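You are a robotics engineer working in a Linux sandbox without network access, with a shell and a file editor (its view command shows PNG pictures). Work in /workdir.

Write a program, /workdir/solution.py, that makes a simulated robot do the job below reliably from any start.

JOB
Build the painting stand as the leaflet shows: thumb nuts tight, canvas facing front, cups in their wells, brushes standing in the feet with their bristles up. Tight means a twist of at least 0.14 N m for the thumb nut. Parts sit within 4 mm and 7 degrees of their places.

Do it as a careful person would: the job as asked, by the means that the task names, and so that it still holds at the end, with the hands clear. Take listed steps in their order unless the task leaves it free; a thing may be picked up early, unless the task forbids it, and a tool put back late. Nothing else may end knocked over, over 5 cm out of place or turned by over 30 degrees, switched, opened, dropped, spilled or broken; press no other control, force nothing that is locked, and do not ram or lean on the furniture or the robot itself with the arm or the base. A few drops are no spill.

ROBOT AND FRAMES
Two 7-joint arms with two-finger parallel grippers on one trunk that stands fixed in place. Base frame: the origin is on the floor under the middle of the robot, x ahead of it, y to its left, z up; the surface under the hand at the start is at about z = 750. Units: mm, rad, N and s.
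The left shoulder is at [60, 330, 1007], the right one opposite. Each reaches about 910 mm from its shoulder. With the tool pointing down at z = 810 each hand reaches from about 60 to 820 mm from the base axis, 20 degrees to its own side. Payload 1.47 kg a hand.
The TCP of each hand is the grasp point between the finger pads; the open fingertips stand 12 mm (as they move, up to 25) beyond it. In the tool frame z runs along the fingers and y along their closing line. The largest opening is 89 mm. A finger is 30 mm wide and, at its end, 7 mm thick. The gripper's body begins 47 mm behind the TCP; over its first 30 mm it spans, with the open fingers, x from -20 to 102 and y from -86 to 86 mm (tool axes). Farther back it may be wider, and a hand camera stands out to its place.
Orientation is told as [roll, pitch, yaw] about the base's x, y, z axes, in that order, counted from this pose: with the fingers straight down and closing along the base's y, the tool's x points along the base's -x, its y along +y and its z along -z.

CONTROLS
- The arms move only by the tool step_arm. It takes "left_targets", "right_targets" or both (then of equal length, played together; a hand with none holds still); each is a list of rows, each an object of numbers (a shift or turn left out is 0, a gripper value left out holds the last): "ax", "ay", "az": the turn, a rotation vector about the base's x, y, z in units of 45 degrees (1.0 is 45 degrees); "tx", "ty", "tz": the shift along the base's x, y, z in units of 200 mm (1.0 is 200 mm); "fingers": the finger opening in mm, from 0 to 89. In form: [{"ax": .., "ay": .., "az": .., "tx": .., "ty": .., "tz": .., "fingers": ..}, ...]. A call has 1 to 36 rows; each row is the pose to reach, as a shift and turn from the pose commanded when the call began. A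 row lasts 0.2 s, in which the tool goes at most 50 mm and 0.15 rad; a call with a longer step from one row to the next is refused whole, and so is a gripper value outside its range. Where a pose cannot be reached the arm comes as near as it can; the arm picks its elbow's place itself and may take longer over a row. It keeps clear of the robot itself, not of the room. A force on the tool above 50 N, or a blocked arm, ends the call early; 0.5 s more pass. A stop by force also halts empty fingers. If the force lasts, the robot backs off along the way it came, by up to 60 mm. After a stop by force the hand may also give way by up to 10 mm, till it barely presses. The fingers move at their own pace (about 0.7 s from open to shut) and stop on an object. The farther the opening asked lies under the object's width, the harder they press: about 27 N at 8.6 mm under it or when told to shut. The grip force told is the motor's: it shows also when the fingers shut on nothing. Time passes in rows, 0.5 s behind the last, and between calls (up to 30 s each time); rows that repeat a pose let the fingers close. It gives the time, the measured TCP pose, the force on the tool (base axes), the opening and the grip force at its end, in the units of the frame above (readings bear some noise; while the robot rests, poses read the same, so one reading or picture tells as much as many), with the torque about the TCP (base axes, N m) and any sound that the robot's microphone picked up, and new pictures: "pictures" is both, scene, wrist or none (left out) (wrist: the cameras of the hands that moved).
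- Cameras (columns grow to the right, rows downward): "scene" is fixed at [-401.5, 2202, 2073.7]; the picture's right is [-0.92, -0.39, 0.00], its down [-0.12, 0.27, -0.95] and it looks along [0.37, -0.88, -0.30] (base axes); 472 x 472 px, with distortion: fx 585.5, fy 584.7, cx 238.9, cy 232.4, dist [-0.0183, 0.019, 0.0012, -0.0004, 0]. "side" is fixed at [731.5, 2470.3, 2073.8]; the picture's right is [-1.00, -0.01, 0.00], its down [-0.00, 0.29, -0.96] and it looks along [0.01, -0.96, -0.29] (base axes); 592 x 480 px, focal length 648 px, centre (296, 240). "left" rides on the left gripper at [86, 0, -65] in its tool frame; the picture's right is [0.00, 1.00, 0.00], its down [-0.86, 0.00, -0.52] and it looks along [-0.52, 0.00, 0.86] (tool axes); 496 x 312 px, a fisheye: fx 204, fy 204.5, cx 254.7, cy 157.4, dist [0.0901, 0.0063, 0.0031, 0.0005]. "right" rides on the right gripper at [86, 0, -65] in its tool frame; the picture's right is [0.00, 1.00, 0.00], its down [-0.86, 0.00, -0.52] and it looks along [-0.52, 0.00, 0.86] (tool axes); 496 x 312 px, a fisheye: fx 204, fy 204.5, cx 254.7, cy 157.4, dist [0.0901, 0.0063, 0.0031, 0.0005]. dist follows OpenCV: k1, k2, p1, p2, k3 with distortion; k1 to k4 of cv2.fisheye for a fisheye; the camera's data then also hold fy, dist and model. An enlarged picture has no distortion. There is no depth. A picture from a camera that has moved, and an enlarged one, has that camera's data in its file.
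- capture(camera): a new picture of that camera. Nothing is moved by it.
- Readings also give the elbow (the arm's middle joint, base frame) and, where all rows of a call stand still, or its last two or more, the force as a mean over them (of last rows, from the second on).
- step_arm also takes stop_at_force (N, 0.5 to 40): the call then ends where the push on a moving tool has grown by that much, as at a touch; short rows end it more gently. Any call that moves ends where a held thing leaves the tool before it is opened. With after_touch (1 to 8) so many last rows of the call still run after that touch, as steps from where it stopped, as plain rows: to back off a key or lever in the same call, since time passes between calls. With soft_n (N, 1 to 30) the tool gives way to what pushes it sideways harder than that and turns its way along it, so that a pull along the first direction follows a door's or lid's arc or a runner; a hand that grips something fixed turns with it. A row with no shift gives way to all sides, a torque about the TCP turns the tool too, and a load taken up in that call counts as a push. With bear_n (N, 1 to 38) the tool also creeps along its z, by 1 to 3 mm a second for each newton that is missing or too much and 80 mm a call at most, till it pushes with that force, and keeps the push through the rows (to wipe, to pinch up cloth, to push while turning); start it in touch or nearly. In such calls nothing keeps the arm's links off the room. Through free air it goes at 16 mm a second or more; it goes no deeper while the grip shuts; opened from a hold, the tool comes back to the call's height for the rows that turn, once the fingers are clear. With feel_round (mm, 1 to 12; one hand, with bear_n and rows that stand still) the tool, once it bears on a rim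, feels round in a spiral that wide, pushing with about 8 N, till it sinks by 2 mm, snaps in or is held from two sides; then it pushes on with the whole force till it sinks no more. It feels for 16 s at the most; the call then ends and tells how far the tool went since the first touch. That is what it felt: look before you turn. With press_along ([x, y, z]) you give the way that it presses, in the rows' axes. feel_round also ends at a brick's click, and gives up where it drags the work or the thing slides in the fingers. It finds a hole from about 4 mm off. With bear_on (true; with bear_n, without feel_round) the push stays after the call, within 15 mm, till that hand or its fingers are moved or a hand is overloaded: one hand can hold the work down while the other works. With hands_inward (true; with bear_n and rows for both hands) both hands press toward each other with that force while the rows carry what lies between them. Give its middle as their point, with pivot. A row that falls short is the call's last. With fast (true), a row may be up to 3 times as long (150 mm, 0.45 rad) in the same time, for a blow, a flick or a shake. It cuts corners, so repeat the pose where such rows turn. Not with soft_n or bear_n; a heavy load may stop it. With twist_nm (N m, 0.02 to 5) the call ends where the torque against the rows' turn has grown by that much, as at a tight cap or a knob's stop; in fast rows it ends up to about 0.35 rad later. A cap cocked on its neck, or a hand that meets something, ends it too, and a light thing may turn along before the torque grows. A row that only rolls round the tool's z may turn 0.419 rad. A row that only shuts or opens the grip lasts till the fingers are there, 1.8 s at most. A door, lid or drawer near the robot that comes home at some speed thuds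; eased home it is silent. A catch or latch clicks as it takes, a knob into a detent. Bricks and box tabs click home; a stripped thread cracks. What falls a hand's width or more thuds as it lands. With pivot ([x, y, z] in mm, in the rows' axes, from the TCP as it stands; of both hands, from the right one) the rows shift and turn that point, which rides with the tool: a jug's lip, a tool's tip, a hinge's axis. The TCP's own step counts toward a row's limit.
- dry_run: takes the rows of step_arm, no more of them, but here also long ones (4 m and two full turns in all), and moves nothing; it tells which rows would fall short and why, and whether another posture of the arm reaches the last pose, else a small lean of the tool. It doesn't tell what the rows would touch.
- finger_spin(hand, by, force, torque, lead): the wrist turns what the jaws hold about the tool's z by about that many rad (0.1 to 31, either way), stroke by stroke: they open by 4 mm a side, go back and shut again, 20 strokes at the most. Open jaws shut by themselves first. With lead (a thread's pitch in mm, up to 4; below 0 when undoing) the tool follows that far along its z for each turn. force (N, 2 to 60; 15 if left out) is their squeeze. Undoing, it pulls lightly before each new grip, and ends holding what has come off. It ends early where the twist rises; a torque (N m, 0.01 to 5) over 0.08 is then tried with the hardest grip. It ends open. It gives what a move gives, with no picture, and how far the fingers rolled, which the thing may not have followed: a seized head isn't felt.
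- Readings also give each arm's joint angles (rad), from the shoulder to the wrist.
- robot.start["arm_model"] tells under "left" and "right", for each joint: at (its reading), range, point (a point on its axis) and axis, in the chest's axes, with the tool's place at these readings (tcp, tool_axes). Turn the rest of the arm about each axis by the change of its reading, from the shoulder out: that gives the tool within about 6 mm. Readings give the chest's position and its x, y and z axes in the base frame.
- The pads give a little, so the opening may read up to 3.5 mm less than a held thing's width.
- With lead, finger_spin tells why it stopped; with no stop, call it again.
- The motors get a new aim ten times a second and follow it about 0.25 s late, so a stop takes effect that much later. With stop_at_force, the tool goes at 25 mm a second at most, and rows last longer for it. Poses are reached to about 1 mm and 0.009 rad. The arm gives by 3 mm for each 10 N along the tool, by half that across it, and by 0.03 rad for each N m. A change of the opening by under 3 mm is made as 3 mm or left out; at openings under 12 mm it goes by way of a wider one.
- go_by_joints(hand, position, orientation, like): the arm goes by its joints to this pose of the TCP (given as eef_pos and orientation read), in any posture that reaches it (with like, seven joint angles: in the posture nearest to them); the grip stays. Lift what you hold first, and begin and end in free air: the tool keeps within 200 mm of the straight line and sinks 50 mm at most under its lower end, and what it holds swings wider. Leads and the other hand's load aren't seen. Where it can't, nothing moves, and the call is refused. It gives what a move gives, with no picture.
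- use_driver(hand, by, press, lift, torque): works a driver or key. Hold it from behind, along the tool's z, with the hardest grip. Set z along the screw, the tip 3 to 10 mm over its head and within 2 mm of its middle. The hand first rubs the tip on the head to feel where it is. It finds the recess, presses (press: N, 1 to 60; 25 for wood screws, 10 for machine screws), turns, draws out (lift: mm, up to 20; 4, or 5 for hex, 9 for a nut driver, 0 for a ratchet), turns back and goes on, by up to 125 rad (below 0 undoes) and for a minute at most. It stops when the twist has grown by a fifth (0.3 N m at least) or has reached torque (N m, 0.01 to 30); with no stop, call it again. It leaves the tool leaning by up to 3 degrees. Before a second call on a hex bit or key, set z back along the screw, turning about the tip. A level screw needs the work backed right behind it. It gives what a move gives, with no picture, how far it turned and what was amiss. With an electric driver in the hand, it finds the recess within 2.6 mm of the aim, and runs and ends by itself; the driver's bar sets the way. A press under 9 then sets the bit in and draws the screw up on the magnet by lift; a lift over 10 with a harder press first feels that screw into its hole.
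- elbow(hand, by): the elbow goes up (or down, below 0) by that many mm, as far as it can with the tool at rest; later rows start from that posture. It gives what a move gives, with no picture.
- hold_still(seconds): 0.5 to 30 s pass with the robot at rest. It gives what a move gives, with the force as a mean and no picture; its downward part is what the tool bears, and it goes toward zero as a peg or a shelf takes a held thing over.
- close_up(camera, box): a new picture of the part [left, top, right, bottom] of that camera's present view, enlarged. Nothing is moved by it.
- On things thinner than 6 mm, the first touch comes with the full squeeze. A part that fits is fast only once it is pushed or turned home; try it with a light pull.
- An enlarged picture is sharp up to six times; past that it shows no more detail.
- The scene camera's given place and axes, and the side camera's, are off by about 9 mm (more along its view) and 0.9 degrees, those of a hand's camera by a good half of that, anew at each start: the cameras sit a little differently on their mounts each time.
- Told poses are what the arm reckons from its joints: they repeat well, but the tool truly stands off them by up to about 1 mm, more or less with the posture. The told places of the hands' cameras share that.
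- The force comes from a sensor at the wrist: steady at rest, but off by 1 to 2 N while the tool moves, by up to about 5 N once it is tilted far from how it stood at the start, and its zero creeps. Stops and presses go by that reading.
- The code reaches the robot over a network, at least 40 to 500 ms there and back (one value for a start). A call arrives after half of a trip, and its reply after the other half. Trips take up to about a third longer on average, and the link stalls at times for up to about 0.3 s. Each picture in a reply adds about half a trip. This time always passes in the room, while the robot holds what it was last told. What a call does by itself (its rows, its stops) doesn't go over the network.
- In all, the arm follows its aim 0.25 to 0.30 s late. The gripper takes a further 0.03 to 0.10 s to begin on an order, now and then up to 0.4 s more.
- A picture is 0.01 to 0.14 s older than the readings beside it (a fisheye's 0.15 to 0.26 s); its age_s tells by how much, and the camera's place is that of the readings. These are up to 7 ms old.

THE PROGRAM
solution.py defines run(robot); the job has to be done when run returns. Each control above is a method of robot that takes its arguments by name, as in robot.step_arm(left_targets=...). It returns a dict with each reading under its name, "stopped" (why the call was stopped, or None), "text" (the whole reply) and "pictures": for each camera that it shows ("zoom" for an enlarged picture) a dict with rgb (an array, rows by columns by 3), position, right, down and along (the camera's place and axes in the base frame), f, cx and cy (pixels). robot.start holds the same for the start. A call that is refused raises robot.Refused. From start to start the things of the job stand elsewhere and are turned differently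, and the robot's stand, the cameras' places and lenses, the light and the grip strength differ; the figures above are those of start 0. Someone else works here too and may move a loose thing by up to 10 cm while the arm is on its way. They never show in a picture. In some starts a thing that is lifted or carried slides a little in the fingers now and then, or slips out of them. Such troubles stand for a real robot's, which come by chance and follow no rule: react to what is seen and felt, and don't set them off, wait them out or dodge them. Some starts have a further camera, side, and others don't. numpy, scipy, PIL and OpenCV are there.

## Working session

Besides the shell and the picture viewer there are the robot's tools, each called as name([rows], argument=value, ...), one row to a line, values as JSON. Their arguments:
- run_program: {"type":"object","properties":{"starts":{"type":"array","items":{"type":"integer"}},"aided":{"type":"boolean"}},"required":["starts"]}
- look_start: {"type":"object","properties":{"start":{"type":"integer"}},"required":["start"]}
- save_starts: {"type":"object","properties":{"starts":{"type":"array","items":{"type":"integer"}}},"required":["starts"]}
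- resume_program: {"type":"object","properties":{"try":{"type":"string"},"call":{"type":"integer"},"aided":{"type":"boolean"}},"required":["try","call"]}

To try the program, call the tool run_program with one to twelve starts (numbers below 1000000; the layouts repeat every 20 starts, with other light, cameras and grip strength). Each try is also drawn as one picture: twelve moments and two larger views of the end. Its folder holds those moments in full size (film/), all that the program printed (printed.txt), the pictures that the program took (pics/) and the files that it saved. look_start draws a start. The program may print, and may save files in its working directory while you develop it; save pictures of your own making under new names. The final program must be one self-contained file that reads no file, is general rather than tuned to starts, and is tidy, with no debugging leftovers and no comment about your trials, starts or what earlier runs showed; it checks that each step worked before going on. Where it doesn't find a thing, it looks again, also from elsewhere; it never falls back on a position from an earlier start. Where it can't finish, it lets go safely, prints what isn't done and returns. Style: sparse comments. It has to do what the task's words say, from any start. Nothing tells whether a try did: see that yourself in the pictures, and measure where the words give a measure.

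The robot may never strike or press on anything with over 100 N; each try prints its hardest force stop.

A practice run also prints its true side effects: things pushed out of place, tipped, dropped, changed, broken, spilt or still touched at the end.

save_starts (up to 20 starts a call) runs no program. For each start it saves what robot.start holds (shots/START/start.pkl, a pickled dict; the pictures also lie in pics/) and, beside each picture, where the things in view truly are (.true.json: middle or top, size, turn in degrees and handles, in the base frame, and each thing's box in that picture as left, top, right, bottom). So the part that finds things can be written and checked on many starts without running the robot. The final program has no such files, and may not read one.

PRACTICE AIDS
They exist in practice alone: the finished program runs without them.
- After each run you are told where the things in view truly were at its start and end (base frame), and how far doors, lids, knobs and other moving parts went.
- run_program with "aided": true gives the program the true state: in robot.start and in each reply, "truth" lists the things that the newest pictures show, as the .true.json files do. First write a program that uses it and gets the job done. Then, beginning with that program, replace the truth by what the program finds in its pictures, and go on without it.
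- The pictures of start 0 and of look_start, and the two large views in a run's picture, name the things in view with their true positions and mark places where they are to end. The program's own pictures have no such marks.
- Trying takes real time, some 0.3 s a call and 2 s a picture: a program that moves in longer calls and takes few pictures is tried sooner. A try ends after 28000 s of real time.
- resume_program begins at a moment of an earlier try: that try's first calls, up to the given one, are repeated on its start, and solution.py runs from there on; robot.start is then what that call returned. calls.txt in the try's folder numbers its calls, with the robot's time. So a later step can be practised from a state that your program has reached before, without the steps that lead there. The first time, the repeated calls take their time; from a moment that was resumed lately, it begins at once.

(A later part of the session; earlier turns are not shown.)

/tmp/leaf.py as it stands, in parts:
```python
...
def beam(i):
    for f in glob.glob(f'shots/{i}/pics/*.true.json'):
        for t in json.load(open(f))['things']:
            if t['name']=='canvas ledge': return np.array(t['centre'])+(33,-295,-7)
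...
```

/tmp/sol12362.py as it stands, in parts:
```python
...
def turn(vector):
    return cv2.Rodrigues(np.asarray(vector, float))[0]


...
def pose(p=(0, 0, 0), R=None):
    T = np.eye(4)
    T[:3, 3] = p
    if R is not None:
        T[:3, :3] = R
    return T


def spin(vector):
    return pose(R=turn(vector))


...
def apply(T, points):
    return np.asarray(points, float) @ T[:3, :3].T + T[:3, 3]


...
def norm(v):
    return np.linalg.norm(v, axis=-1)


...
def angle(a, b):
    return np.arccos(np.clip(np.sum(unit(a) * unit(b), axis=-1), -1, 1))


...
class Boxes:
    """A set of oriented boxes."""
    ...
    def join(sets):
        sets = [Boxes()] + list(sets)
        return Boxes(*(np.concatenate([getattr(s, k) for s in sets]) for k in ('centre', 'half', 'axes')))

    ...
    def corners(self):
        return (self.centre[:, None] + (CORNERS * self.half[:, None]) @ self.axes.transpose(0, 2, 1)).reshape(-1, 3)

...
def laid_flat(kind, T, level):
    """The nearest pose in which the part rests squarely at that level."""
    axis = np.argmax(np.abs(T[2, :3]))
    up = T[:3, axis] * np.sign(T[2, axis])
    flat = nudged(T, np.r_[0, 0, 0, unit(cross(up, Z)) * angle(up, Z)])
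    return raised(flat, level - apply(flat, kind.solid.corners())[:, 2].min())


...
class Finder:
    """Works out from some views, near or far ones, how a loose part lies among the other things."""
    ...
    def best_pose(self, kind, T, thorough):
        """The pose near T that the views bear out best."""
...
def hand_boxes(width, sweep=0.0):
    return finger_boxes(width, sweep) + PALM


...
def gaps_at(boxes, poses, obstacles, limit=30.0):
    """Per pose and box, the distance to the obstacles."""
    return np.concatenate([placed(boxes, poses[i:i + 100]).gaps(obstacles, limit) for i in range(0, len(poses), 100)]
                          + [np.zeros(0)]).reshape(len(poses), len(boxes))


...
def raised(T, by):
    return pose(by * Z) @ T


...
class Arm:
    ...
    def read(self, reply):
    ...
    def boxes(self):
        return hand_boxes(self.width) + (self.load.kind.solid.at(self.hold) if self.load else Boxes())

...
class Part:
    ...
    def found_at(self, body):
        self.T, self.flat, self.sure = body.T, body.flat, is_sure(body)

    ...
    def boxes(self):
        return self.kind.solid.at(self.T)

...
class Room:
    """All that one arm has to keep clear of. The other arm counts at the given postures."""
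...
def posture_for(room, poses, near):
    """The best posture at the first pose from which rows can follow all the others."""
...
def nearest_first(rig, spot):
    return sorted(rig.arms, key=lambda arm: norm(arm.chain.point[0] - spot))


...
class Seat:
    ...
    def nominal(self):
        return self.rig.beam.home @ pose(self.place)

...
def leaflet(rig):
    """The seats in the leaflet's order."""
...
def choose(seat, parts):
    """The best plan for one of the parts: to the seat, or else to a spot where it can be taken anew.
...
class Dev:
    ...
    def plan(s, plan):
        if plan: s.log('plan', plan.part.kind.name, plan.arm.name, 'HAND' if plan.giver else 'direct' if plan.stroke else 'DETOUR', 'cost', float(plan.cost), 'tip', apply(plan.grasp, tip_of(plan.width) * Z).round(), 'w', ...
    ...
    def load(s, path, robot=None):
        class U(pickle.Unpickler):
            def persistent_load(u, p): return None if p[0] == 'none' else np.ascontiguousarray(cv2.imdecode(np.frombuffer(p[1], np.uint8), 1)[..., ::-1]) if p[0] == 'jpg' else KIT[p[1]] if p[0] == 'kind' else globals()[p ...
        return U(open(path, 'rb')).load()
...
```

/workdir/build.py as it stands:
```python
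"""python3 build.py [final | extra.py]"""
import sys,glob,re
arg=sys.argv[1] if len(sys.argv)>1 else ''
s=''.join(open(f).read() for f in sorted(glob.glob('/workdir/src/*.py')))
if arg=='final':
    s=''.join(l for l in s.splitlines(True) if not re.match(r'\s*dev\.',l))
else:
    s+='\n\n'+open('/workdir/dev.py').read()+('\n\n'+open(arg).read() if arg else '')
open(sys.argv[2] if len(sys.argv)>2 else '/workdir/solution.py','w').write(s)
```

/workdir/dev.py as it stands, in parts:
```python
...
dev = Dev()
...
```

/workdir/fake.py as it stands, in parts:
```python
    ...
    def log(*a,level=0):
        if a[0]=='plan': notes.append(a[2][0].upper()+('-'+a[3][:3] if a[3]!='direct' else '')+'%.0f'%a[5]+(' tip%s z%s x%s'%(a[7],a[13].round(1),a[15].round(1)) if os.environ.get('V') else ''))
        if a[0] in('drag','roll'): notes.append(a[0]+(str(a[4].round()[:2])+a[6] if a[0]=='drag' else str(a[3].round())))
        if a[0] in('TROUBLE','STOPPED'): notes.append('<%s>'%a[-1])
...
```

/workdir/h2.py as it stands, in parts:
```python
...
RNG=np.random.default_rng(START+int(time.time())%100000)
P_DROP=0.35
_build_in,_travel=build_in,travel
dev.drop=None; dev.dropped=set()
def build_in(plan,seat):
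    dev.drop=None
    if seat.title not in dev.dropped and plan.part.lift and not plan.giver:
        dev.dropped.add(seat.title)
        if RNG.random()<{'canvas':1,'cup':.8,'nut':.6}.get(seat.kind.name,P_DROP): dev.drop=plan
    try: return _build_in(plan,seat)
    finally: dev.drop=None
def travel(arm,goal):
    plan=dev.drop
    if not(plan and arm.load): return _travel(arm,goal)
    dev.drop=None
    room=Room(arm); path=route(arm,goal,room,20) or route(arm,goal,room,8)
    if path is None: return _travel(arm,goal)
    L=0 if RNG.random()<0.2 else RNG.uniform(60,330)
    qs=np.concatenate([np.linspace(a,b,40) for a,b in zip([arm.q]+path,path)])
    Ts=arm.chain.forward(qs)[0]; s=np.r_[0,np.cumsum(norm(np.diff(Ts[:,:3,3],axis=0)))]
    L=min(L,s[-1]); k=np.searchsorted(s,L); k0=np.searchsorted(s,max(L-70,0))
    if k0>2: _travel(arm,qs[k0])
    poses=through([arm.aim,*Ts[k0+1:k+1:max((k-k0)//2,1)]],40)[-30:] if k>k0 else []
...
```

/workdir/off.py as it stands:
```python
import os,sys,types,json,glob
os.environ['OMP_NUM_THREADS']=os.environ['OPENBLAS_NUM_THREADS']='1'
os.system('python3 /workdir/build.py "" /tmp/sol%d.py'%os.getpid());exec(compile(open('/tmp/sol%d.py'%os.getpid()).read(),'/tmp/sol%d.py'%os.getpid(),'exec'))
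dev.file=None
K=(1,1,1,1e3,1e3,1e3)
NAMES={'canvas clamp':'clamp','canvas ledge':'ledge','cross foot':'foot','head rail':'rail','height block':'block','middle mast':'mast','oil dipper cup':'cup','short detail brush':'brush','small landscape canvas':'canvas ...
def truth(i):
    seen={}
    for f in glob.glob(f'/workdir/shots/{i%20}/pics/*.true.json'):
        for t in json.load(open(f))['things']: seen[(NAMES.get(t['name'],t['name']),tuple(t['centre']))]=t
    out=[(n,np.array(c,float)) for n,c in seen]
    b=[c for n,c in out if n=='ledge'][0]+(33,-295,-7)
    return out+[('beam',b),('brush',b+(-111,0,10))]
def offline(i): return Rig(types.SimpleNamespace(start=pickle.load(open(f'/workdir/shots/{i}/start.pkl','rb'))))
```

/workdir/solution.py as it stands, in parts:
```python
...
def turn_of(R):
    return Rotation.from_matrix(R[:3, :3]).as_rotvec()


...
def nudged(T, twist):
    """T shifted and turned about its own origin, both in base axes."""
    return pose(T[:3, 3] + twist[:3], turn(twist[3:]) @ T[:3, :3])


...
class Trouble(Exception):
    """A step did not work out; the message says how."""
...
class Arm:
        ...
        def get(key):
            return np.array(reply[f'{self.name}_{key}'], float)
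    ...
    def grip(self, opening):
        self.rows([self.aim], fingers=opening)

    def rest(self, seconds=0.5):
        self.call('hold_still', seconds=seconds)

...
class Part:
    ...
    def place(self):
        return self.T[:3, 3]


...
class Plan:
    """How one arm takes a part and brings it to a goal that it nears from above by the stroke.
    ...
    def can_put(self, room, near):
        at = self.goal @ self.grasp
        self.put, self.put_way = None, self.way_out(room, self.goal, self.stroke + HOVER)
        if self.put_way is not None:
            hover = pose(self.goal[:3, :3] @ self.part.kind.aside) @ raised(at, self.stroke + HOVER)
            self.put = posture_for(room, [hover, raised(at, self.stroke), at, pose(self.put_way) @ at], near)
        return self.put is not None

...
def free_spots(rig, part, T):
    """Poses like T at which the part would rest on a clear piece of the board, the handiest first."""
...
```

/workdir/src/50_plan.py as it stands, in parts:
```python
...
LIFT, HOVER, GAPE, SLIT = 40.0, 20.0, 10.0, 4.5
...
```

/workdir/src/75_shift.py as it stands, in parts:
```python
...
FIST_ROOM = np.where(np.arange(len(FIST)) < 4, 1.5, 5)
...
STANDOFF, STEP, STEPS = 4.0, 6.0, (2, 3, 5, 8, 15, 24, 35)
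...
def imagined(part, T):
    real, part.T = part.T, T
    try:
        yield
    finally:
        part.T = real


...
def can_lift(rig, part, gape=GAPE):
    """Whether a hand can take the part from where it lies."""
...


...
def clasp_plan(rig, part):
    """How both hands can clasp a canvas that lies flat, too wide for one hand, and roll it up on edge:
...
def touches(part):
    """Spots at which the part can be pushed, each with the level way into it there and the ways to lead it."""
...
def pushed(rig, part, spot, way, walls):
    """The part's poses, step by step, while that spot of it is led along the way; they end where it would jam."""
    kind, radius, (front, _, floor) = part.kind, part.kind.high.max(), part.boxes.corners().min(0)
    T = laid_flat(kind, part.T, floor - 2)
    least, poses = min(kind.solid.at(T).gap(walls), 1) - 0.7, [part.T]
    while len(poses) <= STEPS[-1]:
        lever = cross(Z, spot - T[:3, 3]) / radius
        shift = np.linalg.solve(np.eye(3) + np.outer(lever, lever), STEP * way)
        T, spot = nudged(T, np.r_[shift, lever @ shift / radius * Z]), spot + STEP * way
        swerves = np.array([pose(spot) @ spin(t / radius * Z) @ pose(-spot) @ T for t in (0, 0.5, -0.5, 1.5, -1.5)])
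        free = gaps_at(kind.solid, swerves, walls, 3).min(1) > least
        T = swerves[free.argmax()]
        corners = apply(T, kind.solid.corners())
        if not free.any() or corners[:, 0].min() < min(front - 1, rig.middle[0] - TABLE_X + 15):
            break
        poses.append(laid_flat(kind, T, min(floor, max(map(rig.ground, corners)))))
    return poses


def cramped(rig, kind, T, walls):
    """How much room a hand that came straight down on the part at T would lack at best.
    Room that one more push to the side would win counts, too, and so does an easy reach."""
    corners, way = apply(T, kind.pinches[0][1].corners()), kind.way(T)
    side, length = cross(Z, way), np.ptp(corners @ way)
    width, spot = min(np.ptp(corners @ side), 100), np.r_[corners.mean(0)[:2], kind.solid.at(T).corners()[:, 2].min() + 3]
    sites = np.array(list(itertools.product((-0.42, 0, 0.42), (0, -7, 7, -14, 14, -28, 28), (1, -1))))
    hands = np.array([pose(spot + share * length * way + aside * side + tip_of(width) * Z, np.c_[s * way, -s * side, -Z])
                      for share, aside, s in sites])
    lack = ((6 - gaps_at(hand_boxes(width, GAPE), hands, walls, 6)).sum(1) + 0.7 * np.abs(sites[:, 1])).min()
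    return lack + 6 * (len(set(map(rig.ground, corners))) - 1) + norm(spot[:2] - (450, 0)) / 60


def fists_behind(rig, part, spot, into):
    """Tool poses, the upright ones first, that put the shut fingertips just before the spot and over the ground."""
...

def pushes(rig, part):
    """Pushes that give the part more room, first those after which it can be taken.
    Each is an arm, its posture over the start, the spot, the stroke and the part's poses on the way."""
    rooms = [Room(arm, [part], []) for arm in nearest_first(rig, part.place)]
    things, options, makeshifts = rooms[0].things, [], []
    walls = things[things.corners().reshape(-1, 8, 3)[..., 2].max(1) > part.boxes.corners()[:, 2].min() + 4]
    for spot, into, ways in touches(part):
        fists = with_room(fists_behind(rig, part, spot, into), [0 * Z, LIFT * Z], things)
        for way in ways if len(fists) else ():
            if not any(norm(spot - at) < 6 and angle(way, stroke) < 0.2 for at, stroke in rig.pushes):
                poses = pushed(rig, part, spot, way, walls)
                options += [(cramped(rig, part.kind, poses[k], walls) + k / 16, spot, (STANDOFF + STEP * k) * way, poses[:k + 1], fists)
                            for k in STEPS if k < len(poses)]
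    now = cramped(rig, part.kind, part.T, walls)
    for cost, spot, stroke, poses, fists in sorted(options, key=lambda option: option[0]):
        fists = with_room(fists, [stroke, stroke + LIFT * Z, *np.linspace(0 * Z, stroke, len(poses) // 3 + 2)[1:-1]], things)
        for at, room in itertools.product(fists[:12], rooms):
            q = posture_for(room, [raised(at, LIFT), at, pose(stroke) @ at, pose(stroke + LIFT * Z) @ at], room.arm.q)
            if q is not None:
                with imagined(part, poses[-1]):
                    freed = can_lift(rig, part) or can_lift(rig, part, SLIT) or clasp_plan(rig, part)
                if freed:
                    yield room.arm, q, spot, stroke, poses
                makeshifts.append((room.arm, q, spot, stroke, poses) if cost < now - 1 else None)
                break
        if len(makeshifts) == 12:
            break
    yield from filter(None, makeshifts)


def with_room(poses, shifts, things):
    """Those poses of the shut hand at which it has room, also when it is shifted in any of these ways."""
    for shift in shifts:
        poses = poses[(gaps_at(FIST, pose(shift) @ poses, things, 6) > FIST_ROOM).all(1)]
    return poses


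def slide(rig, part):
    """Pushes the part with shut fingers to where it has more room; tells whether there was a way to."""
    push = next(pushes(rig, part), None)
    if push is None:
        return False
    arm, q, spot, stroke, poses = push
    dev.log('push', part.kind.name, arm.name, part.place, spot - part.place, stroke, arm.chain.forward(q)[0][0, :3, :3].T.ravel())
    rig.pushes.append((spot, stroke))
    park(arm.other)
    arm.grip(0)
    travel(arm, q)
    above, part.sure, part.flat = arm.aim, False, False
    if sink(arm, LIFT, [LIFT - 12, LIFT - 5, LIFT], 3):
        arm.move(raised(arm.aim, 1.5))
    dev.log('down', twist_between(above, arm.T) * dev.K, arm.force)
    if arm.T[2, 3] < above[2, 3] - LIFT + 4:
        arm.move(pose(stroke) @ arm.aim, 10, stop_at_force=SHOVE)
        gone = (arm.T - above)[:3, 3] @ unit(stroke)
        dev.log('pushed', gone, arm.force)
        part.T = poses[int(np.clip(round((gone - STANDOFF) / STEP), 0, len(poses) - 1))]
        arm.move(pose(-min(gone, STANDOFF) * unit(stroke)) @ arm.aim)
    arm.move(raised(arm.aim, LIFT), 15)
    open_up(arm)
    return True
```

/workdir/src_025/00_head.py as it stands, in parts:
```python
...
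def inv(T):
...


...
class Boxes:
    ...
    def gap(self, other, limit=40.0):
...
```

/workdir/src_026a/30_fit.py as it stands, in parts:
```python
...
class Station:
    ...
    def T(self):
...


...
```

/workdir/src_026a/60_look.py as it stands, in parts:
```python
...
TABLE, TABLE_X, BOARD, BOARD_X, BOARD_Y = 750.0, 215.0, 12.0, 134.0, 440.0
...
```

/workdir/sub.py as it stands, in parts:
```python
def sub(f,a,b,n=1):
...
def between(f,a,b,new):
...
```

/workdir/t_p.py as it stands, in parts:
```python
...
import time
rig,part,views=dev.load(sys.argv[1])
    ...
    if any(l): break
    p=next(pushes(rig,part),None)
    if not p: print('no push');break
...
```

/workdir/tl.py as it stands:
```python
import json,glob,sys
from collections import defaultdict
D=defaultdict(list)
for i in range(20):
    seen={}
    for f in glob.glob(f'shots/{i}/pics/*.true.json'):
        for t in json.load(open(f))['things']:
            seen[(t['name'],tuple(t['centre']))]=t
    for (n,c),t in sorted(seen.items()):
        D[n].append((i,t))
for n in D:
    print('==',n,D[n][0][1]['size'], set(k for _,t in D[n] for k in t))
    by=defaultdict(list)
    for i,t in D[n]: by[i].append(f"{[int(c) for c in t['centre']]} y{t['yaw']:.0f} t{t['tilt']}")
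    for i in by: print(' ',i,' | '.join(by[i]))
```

```bash
cd /workdir && cat > e.py <<'EOF'
from sub import *
f='75_shift.py'
sub(f,"((6 - gaps_at(hand_boxes(width, GAPE), hands, walls, 6)).sum(1) + 0.7 * np.abs(sites[:, 1])).min()","(np.maximum(2 * FIST_ROOM - gaps_at(hand_boxes(width, GAPE), hands, walls, 10), 0).sum(1) + 0.3 * np.abs(sites[:, 1])).min()")
between(f,"def pushes(rig, part):","def with_room(",'''def push_plan(rig, part):
    """The push after which the part can be taken, or else the most promising one; or None.
    It is an arm, its posture over the start, the spot, the stroke and the part's poses on the way."""
    rooms = [Room(arm, [part], []) for arm in nearest_first(rig, part.place)]
    things, options, makeshifts = rooms[0].things, [], []
    walls = things[things.corners().reshape(-1, 8, 3)[..., 2].max(1) > part.boxes.corners()[:, 2].min() + 4]
    for spot, into, ways in touches(part):
        fists = with_room(fists_behind(rig, part, spot, into), [0 * Z, LIFT * Z], things)
        for way in ways if len(fists) else ():
            if not any(norm(spot - at) < 6 and angle(way, stroke) < 0.2 for at, stroke in rig.pushes):
                poses = pushed(rig, part, spot, way, walls)
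                options += [(cramped(rig, part.kind, poses[k], walls), spot, (STANDOFF + STEP * k) * way, poses[:k + 1], fists)
                            for k in STEPS if k < len(poses)]
    for cost, spot, stroke, poses, fists in sorted(options, key=lambda option: option[0] + norm(option[2]) / 100):
        fists = with_room(fists, [stroke, stroke + LIFT * Z, *np.linspace(0 * Z, stroke, len(poses) // 3 + 2)[1:-1]], things)
        for at, room in itertools.product(fists[:12], rooms):
            q = posture_for(room, [raised(at, LIFT), at, pose(stroke) @ at, pose(stroke + LIFT * Z) @ at], room.arm.q)
            if q is not None:
                with imagined(part, poses[-1]):
                    if can_lift(rig, part, SLIT) or clasp_plan(rig, part):
                        return room.arm, q, spot, stroke, poses
                makeshifts.append((cost - norm(stroke) / 100, (room.arm, q, spot, stroke, poses)))
                break
        if len(makeshifts) == 20:
            break
    return min(makeshifts, key=lambda makeshift: makeshift[0], default=(0, None))[1]


''')
sub(f,"push = next(pushes(rig, part), None)","push = push_plan(rig, part)")
sub(f,'''        if not free.any() or corners[:, 0].min() < min(front - 1, rig.middle[0] - TABLE_X + 15):
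''','''        astray = corners[:, 0].min() < min(front - 1, rig.middle[0] - TABLE_X + 15) or norm(T[:2, 3] - (450, 0)) > far
        if astray or not free.any():
''')
sub(f,"    least, poses = min(kind.solid.at(T).gap(walls), 1) - 0.7, [part.T]","    least, far, poses = min(kind.solid.at(T).gap(walls), 1) - 0.7, max(norm(T[:2, 3] - (450, 0)), 520), [part.T]")
EOF
PYTHONPATH=. python3 e.py; sed -i 's/next(pushes(rig,part),None)/push_plan(rig,part)/' t_p.py; f=runs/025_start14/k0484_inspect.pkl; (python3 t_p.py $f; for v in 141,0,-6,0 153,20,-6,0.1 160,0,-6,3.14 141,-60,-6,3.14 141,-300,-6,0; do echo == $v; python3 t_p.py $f $v; done) > /tmp/a.txt &  (python3 t_p.py runs/025_start19/k1659_inspect.pkl 140.5,-199,-8,0.03;python3 t_p.py runs/025_start19/k1659_inspect.pkl 140.5,0,-8,3.13; python3 t_p.py runs/025_start19/k1659_inspect.pkl -138.5,-99,-8,0) > /tmp/b.txt; wait; cat /tmp/a.txt /tmp/b.txt | cut -c1-150
```

```text
post [148.  63.  -6.] [ 0.06 -1.   -0.  ] [ 1. -0. -0.] 0.8467542335856952 sheet [173.95  19.45 -12.  ]
lift [False, False] 0.4
right spot [   6.4  -110.82    0.  ] stroke [  6.96 147.84   0.  ] z [ 0.17  0.19 -0.97] y [0.98 0.04 0.18] 4.1
  -> [151. 206.  -6.] [ 0.09 -1.   -0.  ]
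lift [False, False] 0.1
left spot [-10.3  110.52   0.  ] stroke [ 15.61 -30.21   0.  ] z [ 0.37  0.44 -0.82] y [-0.91  0.01 -0.41] 1.1
  -> [159. 179.  -6.] [ 0.04 -1.   -0.  ]
lift [True, True] 0.4
== 141,0,-6,0
post [141.  -0.  -6.] [ 0. -1.  0.] [-0.  1.  0.] 0.8467542335856952 sheet [173.95  19.45 -12.  ]
lift [False, False] 0.4
right spot [   0.23 -111.      0.  ] stroke [ -0.45 214.     0.  ] z [-0. -0. -1.] y [1. 0. 0.] 3.0
  -> [141. 210.  -6.] [ 0. -1.  0.]
lift [False, False] 0.1
left spot [ -0.23 111.     0.  ] stroke [ 20.99 -26.75   0.  ] z [-0.26 -0.   -0.97] y [ 0. -1. -0.] 1.2
  -> [150. 187.  -6.] [-0.08 -1.    0.  ]
lift [True, True] 0.5
== 153,20,-6,0.1
post [153.  20.  -6.] [ 0.1  -0.99  0.  ] [-0.  1.  0.] 0.8467542335856952 sheet [173.95  19.45 -12.  ]
lift [False, False] 0.4
right spot [  11.31 -110.42    0.  ] stroke [  0.39 148.     0.  ] z [ 0. -0. -1.] y [-0.1   0.99  0.  ] 4.5
  -> [153. 164.  -6.] [ 0.11 -0.99  0.  ]
lift [False, False] 0.1
left spot [  12.3  -110.32    0.  ] stroke [-0.59 94.    0.  ] z [ 0.03 -0.26 -0.97] y [-0.11  0.96 -0.26] 1.2
  -> [153. 254.  -6.] [ 0.11 -0.99  0.  ]
lift [False, True] 0.2
== 160,0,-6,3.14
post [160.  -0.  -6.] [-0.  1. -0.] [ 0.  1. -0.] 0.8467542335856952 sheet [173.95  19.45 -12.  ]
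lift [False, False] 0.4
right spot [   0.06 -111.      0.  ] stroke [-11.31 213.7    0.  ] z [-0. -0. -1.] y [1. 0. 0.] 1.8
  -> [156. 210.  -6.] [ 0.06  1.   -0.  ]
lift [True, True] 0.6
== 141,-60,-6,3.14
post [141. -60.  -6.] [-0.  1. -0.] [ 0.  1. -0.] 0.8467542335856952 sheet [173.95  19.45 -12.  ]
lift [False, False] 0.5
right spot [ -0.06 111.     0.  ] stroke [   0.11 -214.      0.  ] z [ 0.  0. -1.] y [-0.  1.  0.] 3.2
  -> [ 141. -270.   -6.] [-0.  1. -0.]
lift [False, False] 0.1
right spot [   0.06 -111.      0.  ] stroke [57.83 74.1   0.  ] z [-0. -0. -1.] y [1. 0. 0.] 1.6
  -> [ 167. -203.   -6.] [-0.27  0.96 -0.  ]
lift [True, True] 0.9
== 141,-300,-6,0
post [ 141. -300.   -6.] [ 0. -1.  0.] [-0.  1.  0.] 0.8467542335856952 sheet [173.95  19.45 -12.  ]
lift [False, False] 0.5
right spot [   0.23 -111.      0.  ] stroke [57.72 74.2   0.  ] z [ 0. -0. -1.] y [-0.  1.  0.] 1.8
  -> [ 169. -232.   -6.] [ 0.25 -0.97  0.  ]
lift [True, True] 0.8
brush [ 140. -199.   -8.] [ 0.03 -1.    0.  ] [-0.  1.  0.] -1.062375416774211 sheet [182.5  -3.  -12. ]
lift [False, False] 1.1
right spot [  1.97 -64.97   0.  ] stroke [ 11.01 147.59   0.  ] z [ 0.  0. -1.] y [-0.03  1.   -0.  ] 12.4
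  -> [146. -56.  -8.] [ 0.11 -0.99  0.  ]
lift [False, False] 1.2
right spot [  7.43 -64.57   0.  ] stroke [-0.51 52.    0.  ] z [ 0.  0. -1.] y [-0.11  0.99 -0.  ] 15.2
  -> [145.  -8.  -8.] [ 0.11 -0.99  0.  ]
lift [False, False] 1.4
right spot [  7.43 -64.57   0.  ] stroke [-0.22 22.    0.  ] z [ 0.  0. -1.] y [-0.11  0.99 -0.  ] 16.8
  -> [145.  10.  -8.] [ 0.11 -0.99  0.  ]
lift [False, False] 1.4
right spot [  7.4  -64.58   0.  ] stroke [-0.2 22.   0. ] z [ 0.  0. -1.] y [-0.11  0.99 -0.  ] 16.4
  -> [145.  28.  -8.] [ 0.11 -0.99  0.  ]
lift [False, False] 1.2
right spot [  7.36 -64.58   0.  ] stroke [-1.34 21.96  0.  ] z [ 0.  0. -1.] y [-0.11  0.99 -0.  ] 15.6
  -> [144.  46.  -8.] [ 0.11 -0.99  0.  ]
brush [140.  -0.  -8.] [ 0.01  1.   -0.  ] [ 0.  1. -0.] -1.062375416774211 sheet [182.5  -3.  -12. ]
lift [False, False] 1.7
right spot [ -0.74 -65.     0.  ] stroke [13.74 17.18  0.  ] z [ 0.  0. -1.] y [ 0.01  1.   -0.  ] 17.1
  -> [146.  14.  -8.] [-0.08  1.   -0.  ]
lift [False, False] 1.3
left spot [-5.   64.81  0.  ] stroke [ 14.69 -49.88   0.  ] z [-0.  0. -1.] y [-1.   -0.08 -0.  ] 16.6
  -> [154. -32.  -8.] [ 0.01  1.   -0.  ]
lift [False, False] 1.4
right spot [ 0.84 64.99  0.  ] stroke [ -13.97 -213.54    0.  ] z [ 0.    0.26 -0.97] y [ 1.   -0.01 -0.  ] 3.5
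  -> [ 153. -241.   -8.] [-0.19  0.98 -0.  ]
lift [True, True] 1.5
brush [-139.  -99.   -8.] [ 0. -1.  0.] [-0.  1.  0.] -1.062375416774211 sheet [182.5  -3.  -12. ]
lift [False, False] 1.7
left spot [  0.02 -65.     0.  ] stroke [-57.89  74.06   0.  ] z [-0.  0. -1.] y [-1. -0. -0.] 3.5
  -> [-166.  -34.   -8.] [-0.43 -0.9   0.  ]
lift [True, True] 1.7
```

```bash
cd /workdir && cat > e.py <<'EOF'
from sub import *
f='75_shift.py'
sub(f,"kind.solid.at(T).corners()[:, 2].min() + 3]","corners[:, 2].max() - 9]")
sub(f,"makeshifts.append((cost - norm(stroke) / 100,","makeshifts.append((cost - norm(stroke) / 50,")
EOF
PYTHONPATH=. python3 e.py; f=runs/025_start14/k0484_inspect.pkl; (python3 t_p.py $f; for v in 141,0,-6,0 153,20,-6,0.1 160,0,-6,3.14 141,-60,-6,3.14 141,-300,-6,0; do echo == $v; python3 t_p.py $f $v; done) > /tmp/a.txt &  (python3 t_p.py runs/025_start19/k1659_inspect.pkl 140.5,-199,-8,0.03;python3 t_p.py runs/025_start19/k1659_inspect.pkl 140.5,0,-8,3.13) > /tmp/b.txt; wait; cat /tmp/a.txt /tmp/b.txt | cut -c1-150 | grep -v spot
```

```text
post [148.  63.  -6.] [ 0.06 -1.   -0.  ] [ 1. -0. -0.] 0.8467542335856952 sheet [173.95  19.45 -12.  ]
lift [False, False] 0.5
  -> [151. 206.  -6.] [ 0.09 -1.   -0.  ]
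lift [False, False] 0.1
  -> [159. 179.  -6.] [ 0.04 -1.   -0.  ]
lift [True, True] 0.4
== 141,0,-6,0
post [141.  -0.  -6.] [ 0. -1.  0.] [-0.  1.  0.] 0.8467542335856952 sheet [173.95  19.45 -12.  ]
lift [False, False] 0.4
  -> [141. 210.  -6.] [ 0. -1.  0.]
lift [False, False] 0.1
  -> [150. 187.  -6.] [-0.08 -1.    0.  ]
lift [True, True] 0.5
== 153,20,-6,0.1
post [153.  20.  -6.] [ 0.1  -0.99  0.  ] [-0.  1.  0.] 0.8467542335856952 sheet [173.95  19.45 -12.  ]
lift [False, False] 0.5
  -> [153. 164.  -6.] [ 0.11 -0.99  0.  ]
lift [False, False] 0.1
  -> [153. 254.  -6.] [ 0.11 -0.99  0.  ]
lift [False, True] 0.2
== 160,0,-6,3.14
post [160.  -0.  -6.] [-0.  1. -0.] [ 0.  1. -0.] 0.8467542335856952 sheet [173.95  19.45 -12.  ]
lift [False, False] 0.4
  -> [156. 210.  -6.] [ 0.06  1.   -0.  ]
lift [True, True] 0.5
== 141,-60,-6,3.14
post [141. -60.  -6.] [-0.  1. -0.] [ 0.  1. -0.] 0.8467542335856952 sheet [173.95  19.45 -12.  ]
lift [False, False] 0.4
  -> [ 141. -270.   -6.] [-0.  1. -0.]
lift [False, False] 0.1
  -> [ 167. -203.   -6.] [-0.27  0.96 -0.  ]
lift [True, True] 0.8
== 141,-300,-6,0
post [ 141. -300.   -6.] [ 0. -1.  0.] [-0.  1.  0.] 0.8467542335856952 sheet [173.95  19.45 -12.  ]
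lift [False, False] 0.5
  -> [ 169. -232.   -6.] [ 0.25 -0.97  0.  ]
lift [True, True] 0.6
brush [ 140. -199.   -8.] [ 0.03 -1.    0.  ] [-0.  1.  0.] -1.062375416774211 sheet [182.5  -3.  -12. ]
lift [False, False] 1.2
  -> [ 139. -109.   -8.] [ 0.01 -1.    0.  ]
lift [False, False] 1.3
  -> [ 151. -317.   -8.] [-0.18 -0.98  0.  ]
lift [True, True] 1.1
brush [140.  -0.  -8.] [ 0.01  1.   -0.  ] [ 0.  1. -0.] -1.062375416774211 sheet [182.5  -3.  -12. ]
lift [False, False] 1.6
  -> [ 139. -210.   -8.] [ 0.  1. -0.]
lift [False, False] 1.0
  -> [ 153. -349.   -8.] [ 0.23  0.97 -0.  ]
lift [False, False] 0.7
  -> [ 161. -351.   -8.] [ 0.32  0.95 -0.  ]
lift [True, True] 1.0
```

```bash
cd /workdir && cat > t_q.py <<'EOF'
exec(open('/workdir/off.py').read())
import time
rig,part,views=dev.load(sys.argv[1])
rig.pushes=[];rig.props.half[rig.props.half==24]=21
body=Finder(rig,views,Boxes.join(p.kind.opaque.at(p.T) for p in rig.parts if p is not part),True).best_pose(part.kind,part.T,True)
part.found_at(body)
if len(sys.argv)>2: v=[float(x) for x in sys.argv[2].split(',')];part.T=laid_flat(part.kind,rig.beam.T@pose(v[:3],turn(v[3]*Z))@spin(np.pi/2*X),rig.middle[2]-12)
def rel(): return apply(inv(rig.beam.T),part.place).round(),part.kind.way(part.T).round(2),part.T[2,:3].round(2)
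print(part.kind.name,*rel(),body.score)
seats=leaflet(rig)
for s in seats:
    s.part=next((p for p in rig.parts if p.built and p.kind is s.kind and norm(p.home[:3,3]-s.nominal[:3,3])<5),None)
seat=next(s for s in seats if s.kind is part.kind and s.part is None)
def roll_over(rig,part):
    p=clasp_plan(rig,part)
    if p: part.T=p[0][-1];print('roll')
    return bool(p)
def slide(rig,part):
    p=push_plan(rig,part)
    if p: rig.pushes.append(p[2:4]);print('push',p[2]-part.place,p[3]);part.T=p[4][-1]
    return bool(p)
for it in range(6):
    t=time.process_time()
    try: plan=choose(seat,[part])
    except Trouble as e: print(e);break
    dev.plan(plan)
    if plan and plan.stroke: break
    if plan: part.T=plan.goal;print('gape',plan.gape)
    print('  ->',*rel(),'%.0fs'%(time.process_time()-t))
EOF
(python3 t_q.py runs/025_start14/k0484_inspect.pkl 153,20,-6,0.1; python3 t_q.py runs/025_start14/k0484_inspect.pkl 160,0,-6,3.14; python3 t_q.py runs/025_start5/k0531_inspect.pkl ) > /tmp/a.txt 2>&1 & (python3 t_q.py runs/025_start8/k0599_inspect.pkl;  ls runs/025_start15/*inspect.pkl ) > /tmp/b.txt 2>&1; wait; cat /tmp/a.txt /tmp/b.txt | cut -c1-220
```

```text
post [153.  20.  -6.] [ 0.1  -0.99  0.  ] [-0.  1.  0.] 0.8467542335856952
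push [  11.31 -110.42    0.  ] [  0.39 148.     0.  ]
  -> [153. 164.  -6.] [ 0.11 -0.99  0.  ] [-0.  1.  0.] 4s
push [  12.3  -110.32    0.  ] [-0.59 94.    0.  ]
  -> [153. 254.  -6.] [ 0.11 -0.99  0.  ] [-0.  1.  0.] 1s
[0 0s c10] plan post left DETOUR cost 4.94 tip [ 3. -0.  7.] w 12.00 pick z [ 0.03 -0.26 -0.97] put z [-0.   -0.26 -0.97] x [-0.   -0.97  0.26] up [1. 0. 0.] [ 1.  0. -0.]
gape 4.5
  -> [ -41. -280.    6.] [-0. -1. -0.] [ 1.  0. -0.] 2s
[0 0s c11] plan post right direct cost 3.93 tip [  0.   0. -49.] w 12.00 pick z [-0.    0.26 -0.97] put z [-0.    0.97 -0.26] x [-0.    0.26  0.97] up [ 0. -1. -0.] [0. 0. 1.]
post [160.  -0.  -6.] [-0.  1. -0.] [ 0.  1. -0.] 0.8467542335856952
push [   0.06 -111.      0.  ] [-11.31 213.7    0.  ]
  -> [156. 210.  -6.] [ 0.06  1.   -0.  ] [ 0.  1. -0.] 2s
[0 0s c4] plan post left direct cost 8.48 tip [ 0.  0. 56.] w 12.00 pick z [-0.02 -0.26 -0.97] put z [ 0.97  0.   -0.26] x [0.26 0.   0.97] up [-1.  0. -0.] [0. 0. 1.]
canvas [ 178. -185.   31.] [-0.1  1.   0. ] [-0.67  0.04  0.74] 0.8834100472351865
push [ 38.82 -73.37   0.  ] [-4.99 51.76  0.  ]
  -> [ 164. -144.   35.] [-0.25  0.97  0.  ] [-0.  0.  1.] 4s
[0 0s c6] plan canvas right direct cost 2.79 tip [ 0. 17. 19.] w 16.00 pick z [-0.06  0.25 -0.97] put z [-0.    0.26 -0.97] x [ 0.   -0.97 -0.26] up [-0.  0.  1.] [0. 0. 1.]
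canvas [  67. -233.   21.] [-0. -1. -0.] [ 1.   -0.    0.01] 0.6133203394469608
push [ 39.81 -75.12   0.  ] [ 0.16 52.    0.  ]
  -> [  55. -193.    8.] [ 0.16 -0.99 -0.  ] [ 1. -0.  0.] 3s
push [39.43 67.42  0.  ] [-33.54  -5.6    0.  ]
  -> [  37. -204.    8.] [ 0.32 -0.95 -0.  ] [ 1. -0.  0.] 5s
push [28.1  72.87  0.  ] [-140.17  -47.49    0.  ]
  -> [ -32. -246.    8.] [ 0.94 -0.35 -0.  ] [ 1. -0.  0.] 7s
push [ 38.86 -67.75   0.  ] [11.83 31.88  0.  ]
  -> [ -32. -225.    8.] [ 0.98 -0.19 -0.  ] [ 1. -0.  0.] 55s
push [-49.23  60.64   0.  ] [-10.03 -51.02   0.  ]
  -> [ -27. -257.    8.] [ 1.    0.07 -0.  ] [ 1. -0.  0.] 56s
roll
  -> [  13. -257.   75.] [-0.07  1.   -0.  ] [-0.  1. -0.] 3s
runs/025_start15/k0658_inspect.pkl
runs/025_start15/k0691_inspect.pkl
runs/025_start15/k0724_inspect.pkl
runs/025_start15/k0757_inspect.pkl
runs/025_start15/k0789_inspect.pkl
runs/025_start15/k1141_inspect.pkl
```

```bash
cd /workdir && cat > h3.py <<'EOF'
exec_h2 = None
EOF
python3 - <<'EOF'
s=open('/workdir/h2.py').read()
s=s.replace("{'canvas':1,'cup':.8,'nut':.6}.get(seat.kind.name,P_DROP)","{'canvas':1,'cup':.4,'brush':.4,'post':1 if seat.title[0]=='l' else .4}.get(seat.kind.name,0)")
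s=s.replace("""    dev.drop=None
    room=Room(arm); path""","""    dev.drop=None
    rig,name=arm.rig,plan.part.kind.name
    if name in('post','brush') or name=='canvas' and RNG.random()<.6:
        room=Room(arm,[plan.part],[])
        for _ in range(60):
            if name=='canvas':
                flat=plan.start@spin(RNG.choice((-1,1))*np.pi/2*Y)
                spots=list(itertools.islice(free_spots(rig,plan.part,flat),3))
                if not spots: break
                spot=spots[RNG.integers(len(spots))]
                g=nudged(spot,np.r_[0,0,50,0.55*turn_of(plan.start@inv(flat))])
            else:
                g=pose(apply(rig.beam.T,(RNG.uniform(143,168),RNG.uniform(-150,150),RNG.uniform(15,70))),turn(RNG.normal()*.05*Z)@plan.start[:3,:3])
            aside=Plan(arm,plan.part,plan.start,inv(arm.hold),plan.width,g,0.0)
            if aside.can_put(room,arm.q):
                _travel(arm,aside.put); arm.grip(plan.width+10); arm.rest(); arm.grip(plan.shut)
                dev.log('DROP',name,'aimed','at',plan.part.place.round(),'w',arm.width)
                raise Trouble('dropped on purpose')
    room=Room(arm); path""")
s+='''
_leaflet=leaflet
def leaflet(rig): return [s for s in _leaflet(rig) if s.kind.name not in('clamp','rail','mast','washer','nut')]
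'''
open('/workdir/h3.py','w').write(s)
EOF
cat fake.py | head -70; python3 build.py h3.py; python3 -m pyflakes solution.py 2>/dev/null | head
```

```text
"""Kinematic dry run of the whole job, without vision."""
exec(open('/workdir/off.py').read())
import time
def load_rig(i):
    f='/workdir/rigs/rig%d.pkl'%i
    if not os.path.exists(f):
        os.makedirs('/workdir/rigs',exist_ok=True)
        rig,sights=dev.load(sorted(glob.glob(f'/workdir/runs/0[1-9][0-9]_start{i}/k00[6-9]*_survey.pkl'))[0])
        rig.beam.T=rig.beam.home=pose(rig.beam.place,turn(turn_of(rig.beam.T)[2]*Z));rig.furnish();rig.props=Boxes();rig.parts=[rig.beam];rig.beam.hosts=[]
        for b in recognise(STOCK,sights,rig):
            p=Part(b.shape,b.T);p.found_at(b);p.sure=True;rig.parts.append(p)
            if b.flat and apply(b.T, p.kind.solid.corners())[:, 2].min() > rig.middle[2] + p.kind.perch - 3: rig.props+=p.kind.props_at(p.T)
        os.chdir('/tmp');dev.file='x';dev.keep('r%d'%i,rig);dev.file=None;os.system('mv k0000_r%d.pkl %s'%(i,f));os.chdir('/workdir')
    rig=dev.load(f)
    if rig.sheet is None:
        sights=dev.load(sorted(glob.glob(f'/workdir/runs/0[1-9][0-9]_start{i}/k0[01]*_survey.pkl'))[0])[1];rig.furnish()
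        rig.sheet=place_of_sheet(sights[0][3:]+sights[2][3:],rig.level@pose((175,50,-BOARD)))[0]
        lg=dev.file;os.chdir('/tmp');dev.file='x';dev.keep('r%d'%i,rig);dev.file=lg;os.system('mv k0000_r%d.pkl %s'%(i,f));os.chdir('/workdir')
    for a in rig.arms: a.station=None
    rig.furnish()
    return rig
notes=[]
def stub():
    def sync(a):
        if a.load: a.load.T=a.T@a.hold
    def rows(a,poses,fingers=None,**o):
        for T in poses:
            q,ok=a.chain.solve(T[None],a.q[None],12);a.q=q[0]
            if not ok[0]: notes.append('UNREACH');break
        a.T=poses[-1].copy() if len(poses) else a.T;a.aim=a.T.copy();sync(a)
        if fingers is not None: a.width=([p.width for p in G['plans'] if p.arm is a and p.shut==fingers]+[fingers])[0]
    def swing(a,q): a.q=q;a.T=a.chain.forward(q)[0][0];a.aim=a.T.copy();sync(a)
    def call(a,control,**k):
        for arm in a.rig.arms:
          T0=arm.T.copy()
          for r in k[arm.name+'_targets']:
            tw=np.r_[[r[x]*200 for x in('tx','ty','tz')],[r[x]*45*DEG for x in('ax','ay','az')]]
            c=pose(a.rig.arms[1].T[:3,3]+k['pivot']) if 'pivot' in k and arm is a.rig.arms[0] else c if 'pivot' in k else T0
            rows(arm,[nudged(c,tw)@inv(c)@T0])
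        return {'stopped':None}
    Arm.call=call
    Arm.rows,Arm.swing,Arm.rest,Arm.close_ups=rows,swing,lambda a,s=0:0,lambda a,*g:[]
    def fit_(bodies,*a,**k):
        for b in bodies: b.score,b.count,b.worth=1.,100.,45.
        return []
    G=globals();G['plans']=[]
    t0=G['take']
    def take_(p): G['plans']=[p]+G['plans'][:1];return t0(p)
    def tighten_(plan,seat): park(plan.arm.other);plan.arm.move(seat.frame()@inv(plan.arm.hold));return True
    def sits(seat,part,views): part.T=seat.frame();return True
    def set_down_(plan):
        travel(plan.arm,plan.put);plan.arm.move(plan.goal@inv(plan.arm.hold));let_go(plan);plan.part.flat=plan.part.sure=True
    def inspect_(rig,part):
        close_looks(rig,part);part.sure=True
        if not part.flat and apply(part.T,part.kind.solid.corners())[:,2].min()<rig.middle[2]+3 and np.abs(part.T[2,:3]).max()>0.99: part.T=laid_flat(part.kind,part.T,rig.ground(part.place))
        return True
    w0=G['watch']
    def watch_(*a):
        r=w0(*a)
        if not r: notes.append('unwatched')
        return r
    G['ATTEMPTS']=6
    def recover_(seat,plan,trouble,r=recover):
        if 'can not be gripped' in str(trouble): raise trouble
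        r(seat,plan,trouble)
    G.update(recover=recover_,fit=fit_,take=take_,tighten=tighten_,sits_in=sits,measure=lambda *a:True,set_down=set_down_,inspect=inspect_,watch=watch_,OVER=0,print=lambda *a,**k:None)
    def log(*a,level=0):
        if a[0]=='plan': notes.append(a[2][0].upper()+('-'+a[3][:3] if a[3]!='direct' else '')+'%.0f'%a[5]+(' tip%s z%s x%s'%(a[7],a[13].round(1),a[15].round(1)) if os.environ.get('V') else ''))
        if a[0] in('drag','roll'): notes.append(a[0]+(str(a[4].round()[:2])+a[6] if a[0]=='drag' else str(a[3].round())))
        if a[0] in('TROUBLE','STOPPED'): notes.append('<%s>'%a[-1])
```

```bash
cd /workdir && sed -i "s/if a\[0\] in('drag','roll'): notes.append(a\[0\]+(str(a\[4\].round()\[:2\])+a\[6\] if a\[0\]=='drag' else str(a\[3\].round())))/if a[0] in('push','roll'): notes.append(a[0]+(str(a[5].round()[:2]) if a[0]=='push' else str(a[3].round())))/" fake.py && tail -12 fake.py; (timeout 500 python3 fake.py 18 13 0 > /tmp/a.txt 2>&1 & timeout 500 python3 fake.py 1 3 5 > /tmp/b.txt 2>&1; wait); cat /tmp/a.txt /tmp/b.txt | cut -c1-420
```

```text
say=print
if __name__=='__main__':
    rigs={i:load_rig(i) for i in map(int,sys.argv[1:])};stub()
    for i,rig in rigs.items():
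        out=[];t00=time.process_time()
        for seat in leaflet(rig):
            t=time.process_time();notes.clear();build([seat]);t=time.process_time()-t
            if len(notes)>1 or t>25 or os.environ.get('V'): out.append('%s %s%s'%(seat.title,' '.join(notes),' (%.0fs)'%t if t>25 else ''))
            if seat.part is None:
                p=[p for p in rig.parts if p.kind is seat.kind and not p.built][0];p.T=seat.frame();seat.take_in(p)
            if os.environ.get('K'): os.chdir('/tmp');dev.file='x';dev.keep('f%d_%s'%(i,seat.title.replace(' ','_')),rig);dev.file=None
        say(i,'%.0fs'%(time.process_time()-t00),'; '.join(out),flush=True)
18 85s rail push[  0. -94.] L-HAN3
13 65s right foot R-DET4 R5
0 47s 
1 66s 
3 57s 
5 59s right nut L-DET2 R3
```

```bash
cd /workdir && for r in runs/024_start18 runs/025_start18 runs/018_start38; do echo $r; grep -n -E "rail" $r/log.txt | cut -c1-230 | head -14; done; python3 tl.py 2>/dev/null | sed -n 19p | cut -c1-600
```

```text
runs/024_start18
31:[88 120s c43] found rail [282.74 222.71 762.07] [ 0.72 -0.    0.69] 0.95 inf False True
217:[1708 2848s c710] ===== rail
218:[1708 2848s c712] drag rail right [282.74 222.71 762.07] [ -36.23 -135.23    0.  ] [ 0.  0. -1.] behind
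221:[1719 2908s c713] ===== rail
222:[1729 2926s c714] inspect rail [   4.11   17.67   -9.85    2.24 -378.54   -7.09] 0.29 inf False
223:[1729 2926s c714] search rail [315.1   87.48 761.74]
224:[1749 2950s c716] found rail [260.59 140.13 755.72] [-0.  0.  1.] 0.98 inf True True
225:[1749 2950s c716] plan rail right direct cost 2.40 tip [0. 0. 0.] w 24.00 pick z [-0.  0. -1.] put z [ 0. -0. -1.] x [ 0.  1. -0.] up [-0.  0.  1.] [ 0. -0.  1.]
226:[1753 2960s c716] take rail [-0.93 -0.65  0.56 -1.06  0.03 -0.21] 0.99
230:[1764 2974s c717] measure [0.98] rail [ 0.5  0.2  0.1  2.  -0.  -0.6] 0.98 post [-0.7 -0.4 -0.8 -0.1  0.9 -3.9] 0.00 post [-0.7 -0.4 -1.   0.6  1.   0.9] 0.00 beam [-0.8 -0.4 -0.9  0.2  0.8 -0.2] 0.00 
232:[1775 2988s c718] measure [0.97] rail [-0.   0.1  0.2 -0.8  1.2  0.1] 0.97 post [  0.3   0.3   0.9   0.6  -0.9 -14.1] 0.88 post [ 0.3  0.3  0.5 -0.3 -1.2  0.7] 0.78 beam [ 0.4  0.3  0.6 -0.2 -0.9 -0.9] 0.00 [-0.4 -0.7 -0.6  1.
234:[1783 2992s c719] measure [0.97] rail [-0.2 -0.2  0.2 -0.2  0.4  0.7] 0.97 post [-0.   0.   0.3 -0.2  0.4 -0. ] 0.82 post [ 0.   0.1  0.2 -0.2  0.5  0.6] 0.75 beam [-0.1  0.   0.3 -0.2  0.4 -0.2] 0.00 [-0.3 -0.4 -0.   1.1 -4.2
236:[1791 2998s c719] measure [0.97] rail [-0.2  0.1 -0.2 -0.   0.5  0.1] 0.97 post [-0.2  0.1 -0.2 -0.9 -0.5  1.2] 0.81 post [-0.3  0.  -0.2 -0.8 -0.7 -0.7] 0.77 beam [-0.2 -0.  -0.2 -0.7 -0.6  0.6] 0.00 [-0.2 -0.4 -0.4  0.2 -3.2
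239:[1803 3017s c720] after rail [ 0.15 -0.69  0.12 -1.94  7.05  1.6 ] [0.96] [0.78, 0.86, 0.0] [  0.16  -0.68 212.14]
runs/025_start18
31:[88 124s c43] found rail [282.81 222.84 762.26] [ 0.72 -0.    0.69] 0.95 inf False True
214:[668 1058s c148] ===== rail
215:[668 1058s c151] drag rail right [282.81 222.84 762.26] [ -36.23 -135.23    0.  ] [ 0.  0. -1.] behind
218:[681 1099s c151] ===== rail
219:[690 1115s c153] inspect rail [  10.33    2.28   -8.14  -35.19 -637.46   -9.3 ] -0.41 inf False [ 0.99 -0.03  0.13]
220:[690 1115s c153] search rail [315.2   87.61 761.86]
221:[709 1140s c155] found rail [264.83 165.05 755.83] [-0. -0.  1.] 0.99 inf True True
222:[709 1140s c156] plan rail right direct cost 2.86 tip [-0.  0.  0.] w 24.00 pick z [-0. -0. -1.] put z [ 0. -0. -1.] x [ 0.  1. -0.] up [-0. -0.  1.] [ 0. -0.  1.]
223:[714 1152s c156] take rail [ 0.96  0.43  0.39 -0.84 -0.   -5.77] 0.99
227:[725 1166s c156] measure [0.98] rail [ 0.7  0.5  0.5  1.4 -0.6  1.5] 0.98 post [ 2.  -1.8 -0.1  1.5  1.9  0.3] 0.00 clamp [ 2.2 -1.9 -0.2  1.4  1.9 -0.6] 0.97 post [ 1.9 -1.8 -0.3  1.5  1.9 -0.8] 0.00 beam [ 1.7 -1.6 -0.2  1.5
229:[736 1179s c158] measure [0.98] rail [-0.3 -0.2 -0.1 -0.2 -0.9 -0.1] 0.98 post [ 0.5  0.4  0.9 -1.9 -1.3  0.4] 0.70 clamp [ 0.2  0.3  0.4 -2.6 -3.9  2.8] 0.93 post [ 0.8  0.4  1.3 -3.8 -0.8  3.9] 0.74 canvas [ 0.6  0.3  0.9 -3
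231:[744 1184s c159] measure [0.96] rail [ 0.2  0.3 -0.1 -0.2 -0.3 -0.1] 0.96 post [-0.   0.2 -0.3  0.5  0.2  0.8] 0.70 clamp [ 0.1  0.1 -0.1  0.1  0.1  0.4] 0.95 post [ 0.1  0.2 -0.5  0.8  0.1  0.4] 0.71 canvas [ 0.   0.  -0.4  0
233:[752 1191s c160] measure [0.96] rail [ 0.  -0.1  0.3 -0.8 -0.2 -0.1] 0.96 post [-0.1 -0.2  0.5 -1.2  0.2 -1.8] 0.67 clamp [-0.3 -0.2  0.5 -0.   0.8 -2.4] 0.98 post [-0.3 -0.3  0.9 -1.4  0.4 -1.2] 0.73 canvas [-0.2 -0.1  0.7 -1
236:[764 1210s c161] after rail [ 0.04  0.12  0.32 -1.94 19.53 -4.71] [0.96] [0.61, 0.97, 0.7, 0.67, 0.0, 0.94] [  0.19   0.1  212.33]
runs/018_start38
31:[87 92s c39] found rail [282.26 224.33 761.91] [ 0.72 -0.    0.69] 0.95 inf False True
176:[520 641s c89] ===== rail
177:[520 641s c94] drag rail right [282.26 224.33 761.91] [-24.15  -6.47   0.  ] [ 0.  0. -1.]
179:[539 681s c95] inspect rail [  0.57   1.35 -14.16   1.12 134.55   5.15] -0.05 inf False
180:[539 681s c95] search rail [315.03 218.1  761.57]
181:[556 691s c98] found rail [280.92 223.81 761.38] [ 0.67 -0.    0.74] 0.97 inf False True
182:[556 691s c100] drag rail right [280.92 223.81 761.38] [-24.15  -6.47   0.  ] [ 0.  0. -1.]
184:[574 729s c101] inspect rail [   1.62    5.72   -7.18   21.45 -573.27  -19.32] -0.40 inf False
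185:[574 729s c101] search rail [315.03 216.4  761.57]
186:[591 740s c104] found rail [280.55 223.95 761.  ] [ 0.65 -0.    0.76] 0.97 inf False True
187:[591 740s c105] drag rail right [280.55 223.95 761.  ] [-25.   0.   0.] [ 0.  0. -1.]
189:[609 776s c106] inspect rail [   5.68  -12.29   -2.72   46.4  -225.85  -34.52] -0.40 inf False
190:[609 776s c106] search rail [315.03 223.7  761.57]
191:[626 789s c109] found rail [280.17 224.66 760.53] [ 0.64 -0.    0.77] 0.90 inf False True
  17 [623, -546, 764] y14 t18
```

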